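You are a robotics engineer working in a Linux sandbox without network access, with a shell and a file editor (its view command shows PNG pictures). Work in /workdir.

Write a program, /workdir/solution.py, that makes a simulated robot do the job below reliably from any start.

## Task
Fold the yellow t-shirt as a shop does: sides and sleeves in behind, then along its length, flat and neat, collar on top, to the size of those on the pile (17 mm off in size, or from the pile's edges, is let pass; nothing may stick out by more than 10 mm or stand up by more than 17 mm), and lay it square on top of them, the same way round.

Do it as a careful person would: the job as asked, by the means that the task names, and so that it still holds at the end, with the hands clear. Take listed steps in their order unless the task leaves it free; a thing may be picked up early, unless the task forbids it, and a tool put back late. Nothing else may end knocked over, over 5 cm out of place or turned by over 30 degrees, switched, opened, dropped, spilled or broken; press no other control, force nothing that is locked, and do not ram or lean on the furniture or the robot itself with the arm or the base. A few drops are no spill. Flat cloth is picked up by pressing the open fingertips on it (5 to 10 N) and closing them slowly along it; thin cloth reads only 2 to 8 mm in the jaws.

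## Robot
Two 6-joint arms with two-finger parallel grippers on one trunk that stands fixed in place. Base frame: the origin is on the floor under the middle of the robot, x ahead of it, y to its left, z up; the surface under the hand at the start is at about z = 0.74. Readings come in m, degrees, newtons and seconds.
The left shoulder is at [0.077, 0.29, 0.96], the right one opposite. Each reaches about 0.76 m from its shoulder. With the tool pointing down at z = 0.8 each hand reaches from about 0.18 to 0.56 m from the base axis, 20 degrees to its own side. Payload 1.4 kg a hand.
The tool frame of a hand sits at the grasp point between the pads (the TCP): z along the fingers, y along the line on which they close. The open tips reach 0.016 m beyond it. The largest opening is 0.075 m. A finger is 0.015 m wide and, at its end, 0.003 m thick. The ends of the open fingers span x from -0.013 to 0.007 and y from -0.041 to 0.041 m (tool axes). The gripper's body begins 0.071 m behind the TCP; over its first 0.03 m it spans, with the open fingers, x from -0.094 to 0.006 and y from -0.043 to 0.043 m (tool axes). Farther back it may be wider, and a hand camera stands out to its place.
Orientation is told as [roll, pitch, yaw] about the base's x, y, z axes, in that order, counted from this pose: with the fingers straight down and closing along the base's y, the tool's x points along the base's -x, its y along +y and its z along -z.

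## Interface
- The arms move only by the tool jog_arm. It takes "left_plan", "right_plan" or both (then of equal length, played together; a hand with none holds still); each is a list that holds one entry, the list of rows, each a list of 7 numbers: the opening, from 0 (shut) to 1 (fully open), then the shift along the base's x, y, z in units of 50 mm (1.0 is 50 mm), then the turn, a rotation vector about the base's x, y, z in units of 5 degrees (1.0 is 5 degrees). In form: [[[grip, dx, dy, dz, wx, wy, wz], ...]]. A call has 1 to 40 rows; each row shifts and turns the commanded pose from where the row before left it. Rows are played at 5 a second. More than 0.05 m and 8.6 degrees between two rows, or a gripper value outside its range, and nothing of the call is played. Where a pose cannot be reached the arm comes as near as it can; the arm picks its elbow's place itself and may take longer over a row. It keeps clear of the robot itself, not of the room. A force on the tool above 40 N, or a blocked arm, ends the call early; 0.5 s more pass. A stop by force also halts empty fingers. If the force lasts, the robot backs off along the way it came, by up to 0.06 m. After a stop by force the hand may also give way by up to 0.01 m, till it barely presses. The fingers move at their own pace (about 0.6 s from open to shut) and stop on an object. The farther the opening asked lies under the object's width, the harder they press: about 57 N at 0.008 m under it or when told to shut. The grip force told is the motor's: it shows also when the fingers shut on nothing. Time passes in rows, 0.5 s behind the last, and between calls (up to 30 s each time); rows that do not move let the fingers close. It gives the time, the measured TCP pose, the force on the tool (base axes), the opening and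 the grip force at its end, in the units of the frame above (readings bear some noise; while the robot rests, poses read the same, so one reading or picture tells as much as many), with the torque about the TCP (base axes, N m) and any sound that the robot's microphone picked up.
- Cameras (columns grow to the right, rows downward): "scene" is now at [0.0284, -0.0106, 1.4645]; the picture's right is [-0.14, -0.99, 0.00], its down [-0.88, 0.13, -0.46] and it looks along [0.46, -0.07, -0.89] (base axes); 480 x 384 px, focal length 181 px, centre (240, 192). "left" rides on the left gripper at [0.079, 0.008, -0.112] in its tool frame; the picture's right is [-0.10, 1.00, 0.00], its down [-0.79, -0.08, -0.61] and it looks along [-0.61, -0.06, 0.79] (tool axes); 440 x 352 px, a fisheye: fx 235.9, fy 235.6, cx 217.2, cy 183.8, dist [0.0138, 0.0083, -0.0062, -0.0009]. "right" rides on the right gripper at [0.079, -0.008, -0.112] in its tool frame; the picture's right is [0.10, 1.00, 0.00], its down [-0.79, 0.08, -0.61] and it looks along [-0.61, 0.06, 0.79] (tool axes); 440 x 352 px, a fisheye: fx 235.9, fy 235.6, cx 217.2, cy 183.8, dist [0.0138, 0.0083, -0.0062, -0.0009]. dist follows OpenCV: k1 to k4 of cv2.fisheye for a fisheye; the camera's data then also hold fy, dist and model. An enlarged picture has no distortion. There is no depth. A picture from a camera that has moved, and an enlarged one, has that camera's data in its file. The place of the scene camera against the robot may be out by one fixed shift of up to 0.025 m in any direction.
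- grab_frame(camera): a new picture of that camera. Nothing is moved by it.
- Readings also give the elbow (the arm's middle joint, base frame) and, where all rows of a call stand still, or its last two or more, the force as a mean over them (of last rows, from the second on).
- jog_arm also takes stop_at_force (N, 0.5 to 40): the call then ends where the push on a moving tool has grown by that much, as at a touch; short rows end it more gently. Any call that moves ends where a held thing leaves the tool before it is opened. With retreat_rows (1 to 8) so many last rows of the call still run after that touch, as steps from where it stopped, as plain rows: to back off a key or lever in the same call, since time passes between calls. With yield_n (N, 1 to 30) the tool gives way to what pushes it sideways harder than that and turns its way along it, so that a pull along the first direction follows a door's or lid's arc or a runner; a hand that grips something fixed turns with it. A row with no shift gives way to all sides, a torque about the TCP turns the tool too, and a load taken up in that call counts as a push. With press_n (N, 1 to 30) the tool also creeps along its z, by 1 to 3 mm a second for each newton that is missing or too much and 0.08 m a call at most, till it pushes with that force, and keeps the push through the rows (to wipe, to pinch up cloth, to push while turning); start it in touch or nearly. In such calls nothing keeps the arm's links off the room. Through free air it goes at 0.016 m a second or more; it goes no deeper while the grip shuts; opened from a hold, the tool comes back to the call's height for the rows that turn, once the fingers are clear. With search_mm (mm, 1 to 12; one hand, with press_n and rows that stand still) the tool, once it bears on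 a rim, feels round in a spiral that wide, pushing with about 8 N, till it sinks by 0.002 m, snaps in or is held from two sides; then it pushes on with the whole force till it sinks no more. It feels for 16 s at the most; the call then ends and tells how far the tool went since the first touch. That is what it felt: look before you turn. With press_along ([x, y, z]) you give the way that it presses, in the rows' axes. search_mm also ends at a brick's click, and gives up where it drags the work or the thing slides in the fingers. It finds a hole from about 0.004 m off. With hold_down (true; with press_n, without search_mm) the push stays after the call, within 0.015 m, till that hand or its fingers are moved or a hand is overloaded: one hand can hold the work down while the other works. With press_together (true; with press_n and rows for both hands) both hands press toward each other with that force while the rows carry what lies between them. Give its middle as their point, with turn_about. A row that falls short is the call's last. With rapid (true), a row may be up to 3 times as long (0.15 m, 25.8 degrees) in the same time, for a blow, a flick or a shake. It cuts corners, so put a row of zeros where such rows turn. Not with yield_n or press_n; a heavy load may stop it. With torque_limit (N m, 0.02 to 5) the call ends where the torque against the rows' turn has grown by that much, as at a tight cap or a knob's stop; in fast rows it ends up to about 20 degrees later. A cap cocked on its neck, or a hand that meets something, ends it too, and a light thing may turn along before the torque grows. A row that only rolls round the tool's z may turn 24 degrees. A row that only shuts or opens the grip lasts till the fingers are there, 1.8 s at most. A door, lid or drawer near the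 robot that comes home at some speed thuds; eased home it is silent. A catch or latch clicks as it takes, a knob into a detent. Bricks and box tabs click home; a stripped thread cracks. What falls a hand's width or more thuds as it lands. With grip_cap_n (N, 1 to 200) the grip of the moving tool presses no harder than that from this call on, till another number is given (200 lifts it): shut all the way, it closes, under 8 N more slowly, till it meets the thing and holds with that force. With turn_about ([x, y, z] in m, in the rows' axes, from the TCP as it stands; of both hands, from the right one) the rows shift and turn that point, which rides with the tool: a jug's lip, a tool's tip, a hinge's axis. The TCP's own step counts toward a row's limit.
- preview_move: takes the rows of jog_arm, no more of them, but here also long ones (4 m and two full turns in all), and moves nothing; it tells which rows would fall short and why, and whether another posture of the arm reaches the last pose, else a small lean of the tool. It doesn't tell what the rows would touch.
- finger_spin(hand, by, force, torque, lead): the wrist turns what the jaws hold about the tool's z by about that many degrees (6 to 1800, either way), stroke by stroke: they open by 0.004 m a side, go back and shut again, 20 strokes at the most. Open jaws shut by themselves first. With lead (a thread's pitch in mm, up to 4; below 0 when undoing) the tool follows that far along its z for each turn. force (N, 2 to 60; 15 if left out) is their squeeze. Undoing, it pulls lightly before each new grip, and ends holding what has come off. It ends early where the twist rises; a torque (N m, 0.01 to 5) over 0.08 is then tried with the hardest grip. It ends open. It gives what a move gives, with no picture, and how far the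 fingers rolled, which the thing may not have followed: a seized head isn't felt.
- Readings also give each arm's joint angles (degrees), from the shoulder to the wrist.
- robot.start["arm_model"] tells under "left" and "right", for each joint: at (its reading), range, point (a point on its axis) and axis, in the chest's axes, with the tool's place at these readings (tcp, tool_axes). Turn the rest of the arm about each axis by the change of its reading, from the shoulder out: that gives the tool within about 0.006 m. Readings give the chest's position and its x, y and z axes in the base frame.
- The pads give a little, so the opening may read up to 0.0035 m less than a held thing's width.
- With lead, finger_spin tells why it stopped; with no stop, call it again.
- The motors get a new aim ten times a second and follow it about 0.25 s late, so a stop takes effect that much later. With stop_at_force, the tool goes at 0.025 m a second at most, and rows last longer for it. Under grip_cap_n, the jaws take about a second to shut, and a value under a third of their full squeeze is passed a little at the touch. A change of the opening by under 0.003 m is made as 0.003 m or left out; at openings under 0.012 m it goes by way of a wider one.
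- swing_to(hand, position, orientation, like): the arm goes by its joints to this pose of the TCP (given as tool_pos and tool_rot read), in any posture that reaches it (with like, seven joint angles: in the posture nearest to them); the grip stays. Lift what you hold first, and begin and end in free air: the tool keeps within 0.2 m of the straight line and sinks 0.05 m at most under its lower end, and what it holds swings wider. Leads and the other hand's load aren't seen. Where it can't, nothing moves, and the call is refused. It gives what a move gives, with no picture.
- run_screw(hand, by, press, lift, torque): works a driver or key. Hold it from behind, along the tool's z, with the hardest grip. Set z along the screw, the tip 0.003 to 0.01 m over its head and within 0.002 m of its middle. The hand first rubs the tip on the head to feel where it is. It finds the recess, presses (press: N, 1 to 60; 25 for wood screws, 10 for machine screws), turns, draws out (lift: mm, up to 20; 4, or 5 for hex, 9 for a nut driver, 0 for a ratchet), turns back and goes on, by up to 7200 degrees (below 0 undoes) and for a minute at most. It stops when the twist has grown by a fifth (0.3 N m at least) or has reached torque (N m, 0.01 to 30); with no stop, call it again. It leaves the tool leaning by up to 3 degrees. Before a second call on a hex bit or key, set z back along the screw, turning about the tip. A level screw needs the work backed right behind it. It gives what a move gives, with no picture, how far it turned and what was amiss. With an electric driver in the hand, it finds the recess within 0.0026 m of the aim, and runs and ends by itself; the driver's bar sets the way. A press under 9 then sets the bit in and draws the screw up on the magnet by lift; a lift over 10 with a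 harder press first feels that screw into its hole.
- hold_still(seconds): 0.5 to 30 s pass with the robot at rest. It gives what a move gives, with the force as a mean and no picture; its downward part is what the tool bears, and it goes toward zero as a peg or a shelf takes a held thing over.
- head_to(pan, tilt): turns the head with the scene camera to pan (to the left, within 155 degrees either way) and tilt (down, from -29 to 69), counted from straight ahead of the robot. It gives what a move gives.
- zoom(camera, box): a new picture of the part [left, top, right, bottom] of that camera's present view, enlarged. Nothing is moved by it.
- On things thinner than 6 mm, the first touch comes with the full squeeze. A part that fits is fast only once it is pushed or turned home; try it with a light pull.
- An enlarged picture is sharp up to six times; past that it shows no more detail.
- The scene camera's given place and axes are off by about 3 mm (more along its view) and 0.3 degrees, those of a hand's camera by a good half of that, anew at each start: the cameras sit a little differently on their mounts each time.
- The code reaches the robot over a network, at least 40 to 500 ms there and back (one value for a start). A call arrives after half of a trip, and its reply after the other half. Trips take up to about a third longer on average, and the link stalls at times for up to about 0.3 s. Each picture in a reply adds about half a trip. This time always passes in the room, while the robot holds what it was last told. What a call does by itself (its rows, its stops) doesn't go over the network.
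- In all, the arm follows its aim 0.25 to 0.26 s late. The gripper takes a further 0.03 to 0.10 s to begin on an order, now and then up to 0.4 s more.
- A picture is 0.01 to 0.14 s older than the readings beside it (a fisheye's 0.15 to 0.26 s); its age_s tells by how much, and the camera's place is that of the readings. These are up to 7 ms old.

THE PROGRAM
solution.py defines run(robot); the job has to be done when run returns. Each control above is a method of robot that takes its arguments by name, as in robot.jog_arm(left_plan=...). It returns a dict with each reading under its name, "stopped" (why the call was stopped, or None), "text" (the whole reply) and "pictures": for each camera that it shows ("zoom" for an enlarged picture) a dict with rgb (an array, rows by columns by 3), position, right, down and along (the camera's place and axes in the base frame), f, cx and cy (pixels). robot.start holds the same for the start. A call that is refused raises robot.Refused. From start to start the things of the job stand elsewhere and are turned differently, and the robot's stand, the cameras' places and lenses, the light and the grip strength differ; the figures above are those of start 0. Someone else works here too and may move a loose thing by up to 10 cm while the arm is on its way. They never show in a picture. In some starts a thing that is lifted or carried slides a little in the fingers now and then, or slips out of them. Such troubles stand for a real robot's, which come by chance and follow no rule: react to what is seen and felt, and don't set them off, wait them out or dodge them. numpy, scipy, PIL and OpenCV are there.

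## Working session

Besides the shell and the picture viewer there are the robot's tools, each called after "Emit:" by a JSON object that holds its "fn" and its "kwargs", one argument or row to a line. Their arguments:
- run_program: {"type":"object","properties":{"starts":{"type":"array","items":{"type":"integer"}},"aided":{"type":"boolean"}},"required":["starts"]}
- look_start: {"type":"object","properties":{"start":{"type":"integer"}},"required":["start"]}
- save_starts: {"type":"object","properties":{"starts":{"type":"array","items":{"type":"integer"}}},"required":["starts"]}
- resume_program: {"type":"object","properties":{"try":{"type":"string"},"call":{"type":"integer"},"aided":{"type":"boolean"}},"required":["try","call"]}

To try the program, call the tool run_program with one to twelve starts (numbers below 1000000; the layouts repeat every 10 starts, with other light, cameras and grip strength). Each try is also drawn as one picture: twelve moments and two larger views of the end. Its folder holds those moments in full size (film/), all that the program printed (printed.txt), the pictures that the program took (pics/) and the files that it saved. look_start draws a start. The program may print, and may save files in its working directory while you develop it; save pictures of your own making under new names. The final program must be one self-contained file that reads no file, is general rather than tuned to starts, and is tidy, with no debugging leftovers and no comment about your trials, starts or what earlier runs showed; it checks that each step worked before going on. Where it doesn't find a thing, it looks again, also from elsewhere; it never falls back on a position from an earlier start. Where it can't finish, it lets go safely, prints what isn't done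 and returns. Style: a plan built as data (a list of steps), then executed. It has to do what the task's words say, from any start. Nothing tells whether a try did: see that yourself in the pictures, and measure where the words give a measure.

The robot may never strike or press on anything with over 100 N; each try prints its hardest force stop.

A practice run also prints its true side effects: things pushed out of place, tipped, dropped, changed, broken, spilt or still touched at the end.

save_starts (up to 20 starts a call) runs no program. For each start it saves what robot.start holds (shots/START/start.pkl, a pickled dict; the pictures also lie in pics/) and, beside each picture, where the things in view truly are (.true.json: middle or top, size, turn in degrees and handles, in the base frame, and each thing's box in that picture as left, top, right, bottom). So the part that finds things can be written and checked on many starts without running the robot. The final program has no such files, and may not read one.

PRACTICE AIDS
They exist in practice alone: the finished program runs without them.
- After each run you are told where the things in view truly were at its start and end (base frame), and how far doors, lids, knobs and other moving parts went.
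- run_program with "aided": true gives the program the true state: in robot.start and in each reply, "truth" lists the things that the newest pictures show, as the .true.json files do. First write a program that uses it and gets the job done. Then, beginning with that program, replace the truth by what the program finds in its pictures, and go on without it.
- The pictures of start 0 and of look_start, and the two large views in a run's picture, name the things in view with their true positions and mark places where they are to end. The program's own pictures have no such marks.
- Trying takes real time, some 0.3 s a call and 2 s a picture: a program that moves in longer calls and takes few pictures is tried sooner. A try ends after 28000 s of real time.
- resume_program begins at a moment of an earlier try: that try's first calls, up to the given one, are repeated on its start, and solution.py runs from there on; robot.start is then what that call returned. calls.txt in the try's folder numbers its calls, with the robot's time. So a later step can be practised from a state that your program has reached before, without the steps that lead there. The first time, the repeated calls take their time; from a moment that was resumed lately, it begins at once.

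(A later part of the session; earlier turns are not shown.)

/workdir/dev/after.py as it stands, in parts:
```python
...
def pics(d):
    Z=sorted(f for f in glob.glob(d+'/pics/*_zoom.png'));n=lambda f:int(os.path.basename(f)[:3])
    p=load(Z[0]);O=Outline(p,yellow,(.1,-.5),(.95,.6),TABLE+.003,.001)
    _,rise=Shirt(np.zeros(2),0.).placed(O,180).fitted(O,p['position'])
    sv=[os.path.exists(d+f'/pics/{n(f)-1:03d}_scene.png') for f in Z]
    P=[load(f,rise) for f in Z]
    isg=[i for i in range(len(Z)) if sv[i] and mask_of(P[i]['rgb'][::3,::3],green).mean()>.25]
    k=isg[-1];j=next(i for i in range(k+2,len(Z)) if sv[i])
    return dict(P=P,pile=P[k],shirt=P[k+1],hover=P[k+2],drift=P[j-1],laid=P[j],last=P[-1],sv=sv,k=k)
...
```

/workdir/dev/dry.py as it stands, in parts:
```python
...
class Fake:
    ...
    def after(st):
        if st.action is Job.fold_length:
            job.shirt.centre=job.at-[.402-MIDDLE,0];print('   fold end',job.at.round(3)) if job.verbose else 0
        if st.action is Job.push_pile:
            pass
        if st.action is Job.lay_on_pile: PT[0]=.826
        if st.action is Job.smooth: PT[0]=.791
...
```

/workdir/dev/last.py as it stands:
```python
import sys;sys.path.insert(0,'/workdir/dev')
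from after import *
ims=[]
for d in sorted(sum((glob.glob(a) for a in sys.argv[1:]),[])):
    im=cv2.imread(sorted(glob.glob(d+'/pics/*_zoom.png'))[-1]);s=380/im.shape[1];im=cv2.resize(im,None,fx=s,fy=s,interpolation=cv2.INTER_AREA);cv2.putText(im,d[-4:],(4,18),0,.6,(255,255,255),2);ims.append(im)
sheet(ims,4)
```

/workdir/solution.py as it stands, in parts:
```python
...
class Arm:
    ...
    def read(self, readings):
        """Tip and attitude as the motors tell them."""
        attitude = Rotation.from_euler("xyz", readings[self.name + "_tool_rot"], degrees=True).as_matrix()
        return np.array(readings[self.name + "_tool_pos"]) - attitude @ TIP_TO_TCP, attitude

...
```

```bash
cd /workdir; cmp solution.py dev/final_066.py && echo same; python - <<'E'
s=open('dev/after.py').read()
s=s.replace("isg=[i for i in range(len(Z)) if sv[i] and","isg=[i for i in range(len(Z)) if sv[i] and")
open('dev/after.py','w').write(s)
E
python dev/after.py laid 'runs/066*' | cut -c1-200; cp dev/m.png dev/m1.png; python dev/last.py 'runs/066*'
```

```text
same
066 1340 edges n/f/r/l [ -8. -12.  -1.  -0.] LW [219. 182.] seat [-10.  -1.   1.] before LW [226. 178. 228.] at [305.  12.   5.]
066 1341 edges n/f/r/l [-3. -9. -1.  6.] LW [221. 188.] seat [-5.  0.  3.] before LW [228. 180. 220.] at [296.  21.   2.]
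066 1342 edges n/f/r/l [-6. -4.  0.  0.] LW [222. 181.] seat [-4. -1.  1.] before LW [225. 181. 224.] at [308.   8.   1.]
066 1343 edges n/f/r/l [-3. -6. -7. -1.] LW [219. 186.] seat [-8. -3. -1.] before LW [228. 186. 219.] at [298.  14.  -0.]
066 1344 edges n/f/r/l [ -6. -12.   0.   1.] LW [219. 182.] seat [-9. -1.  1.] before LW [232. 183. 224.] at [303.   7.   0.]
066 1345 edges n/f/r/l [-1. -9. -1. -1.] LW [215. 182.] seat [-7. -1.  0.] before LW [227. 177. 218.] at [308.  11.   2.]
066 1346 edges n/f/r/l [-2. -8. -4.  0.] LW [217. 185.] seat [-7. -3.  1.] before LW [223. 186. 219.] at [303.   5.   2.]
066 1347 edges n/f/r/l [ -7. -13.   1.  -2.] LW [216. 180.] seat [-13.   0.  -0.] before LW [232. 180. 222.] at [297.   5.   1.]
066 1348 edges n/f/r/l [-11.  -8.  -2.   4.] LW [222. 187.] seat [-9. -1.  2.] before LW [233. 182. 230.] at [305.  16.   4.]
066 1349 edges n/f/r/l [ 7. -1. -2.  9.] LW [215. 192.] seat [ 6. -0.  1.] before LW [233. 183. 229.] at [296.   7.  -1.]
066 1352 edges n/f/r/l [-13. -13.  -2.   8.] LW [221. 190.] seat [-12.   0.   2.] before LW [226. 187. 226.] at [303.  15.   1.]
066 1357 edges n/f/r/l [-1. -8. -5. -4.] LW [217. 182.] seat [-3. -4. -1.] before LW [224. 181. 218.] at [305.  15.   1.]
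[ -4.4  -8.6  -2.    1.5 218.6 184.8  -6.6  -1.1   0.8 228.  181.9 223.  302.4  11.3   1.3]
[5.  3.4 2.1 3.9 2.5 3.8 4.6 1.3 1.1 3.4 3.2 4.1 4.1 4.9 1.7]
```

View /workdir/dev/m1.png

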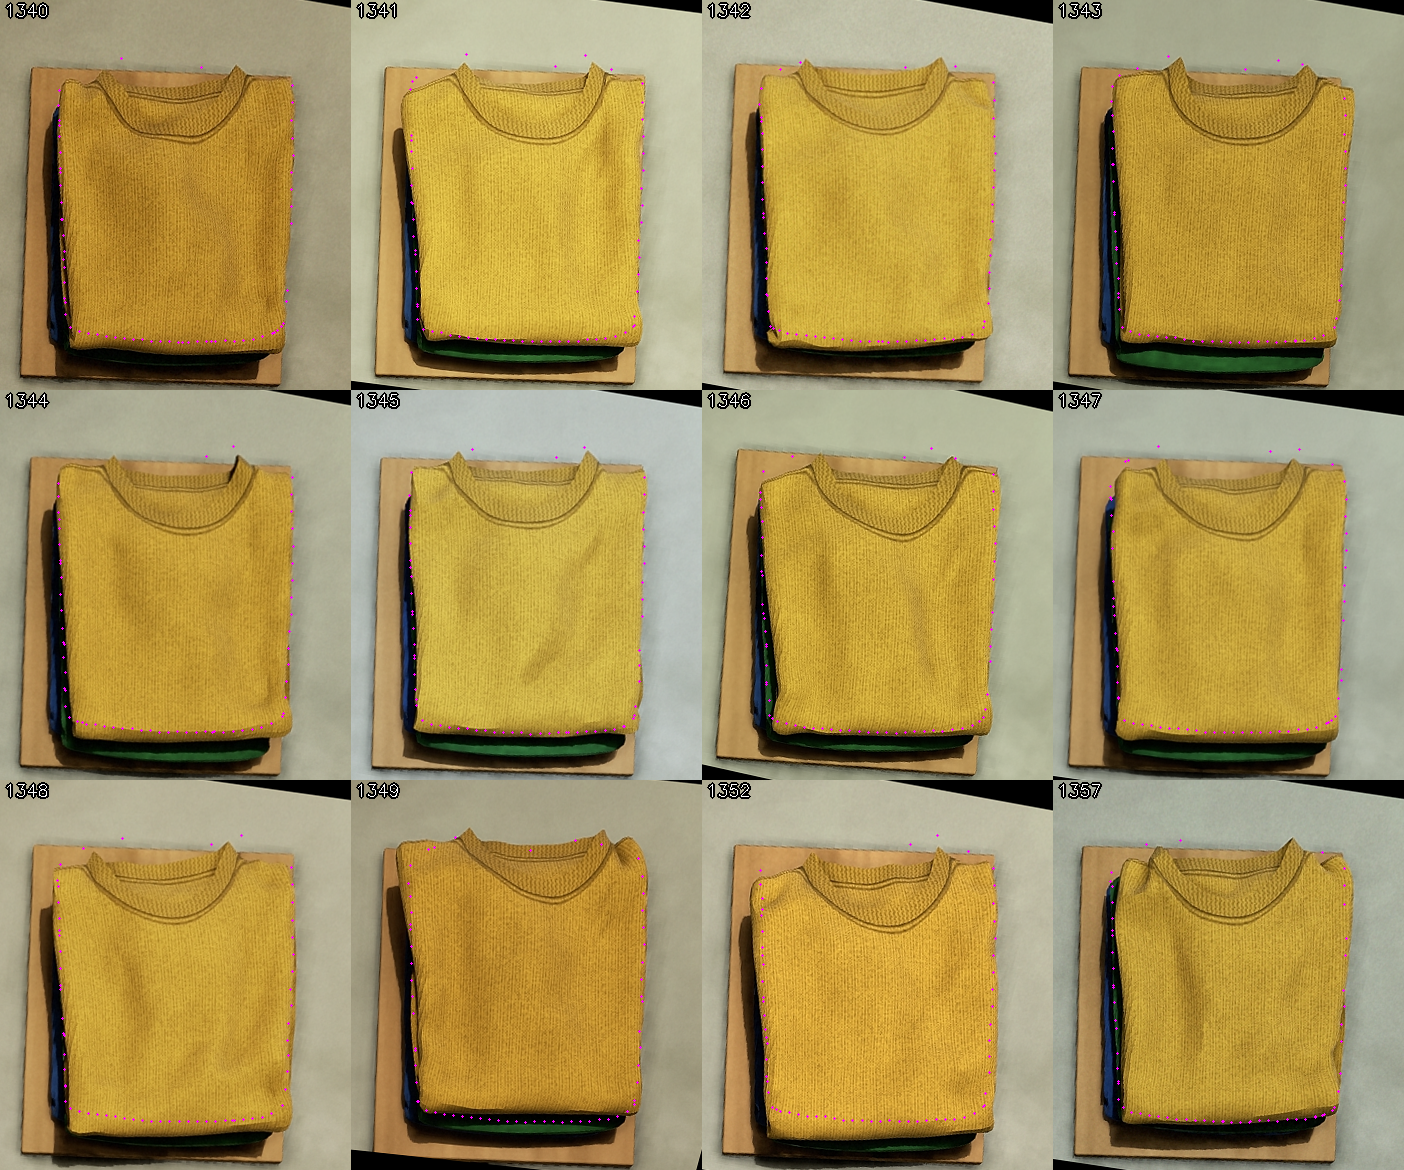

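View /workdir/dev/m.png

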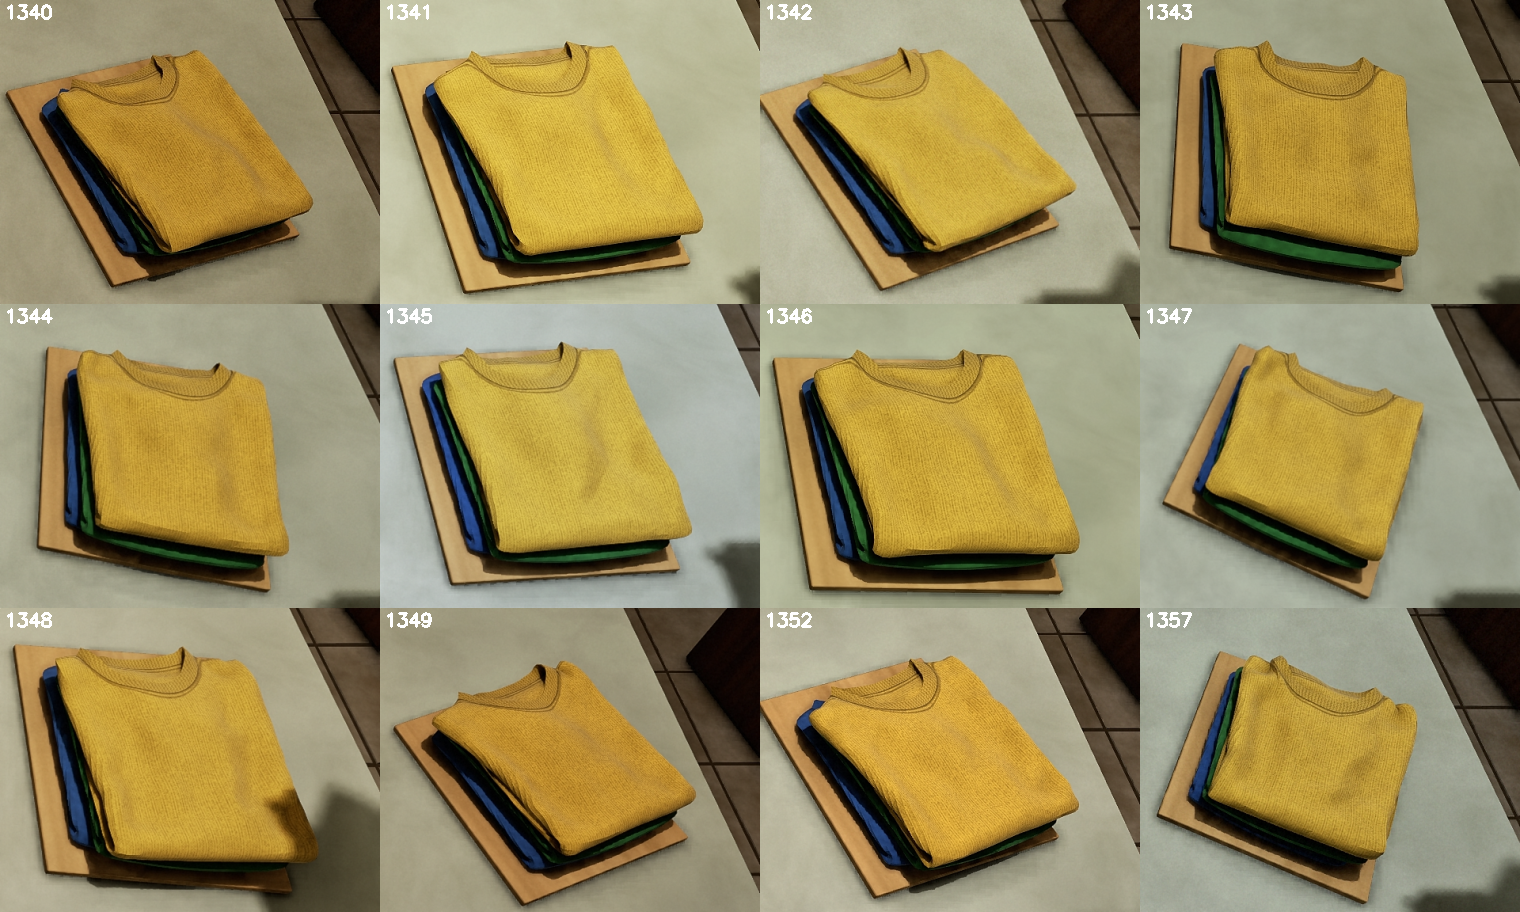

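```bash
cd /workdir && cmp solution.py dev/final_066.py && echo identical && python -m py_compile solution.py && wc -l solution.py && grep -nE "open\(|pickle|truth|\.json|imwrite|np\.load|np\.save" solution.py | head
```

```text
identical
1258 solution.py
```

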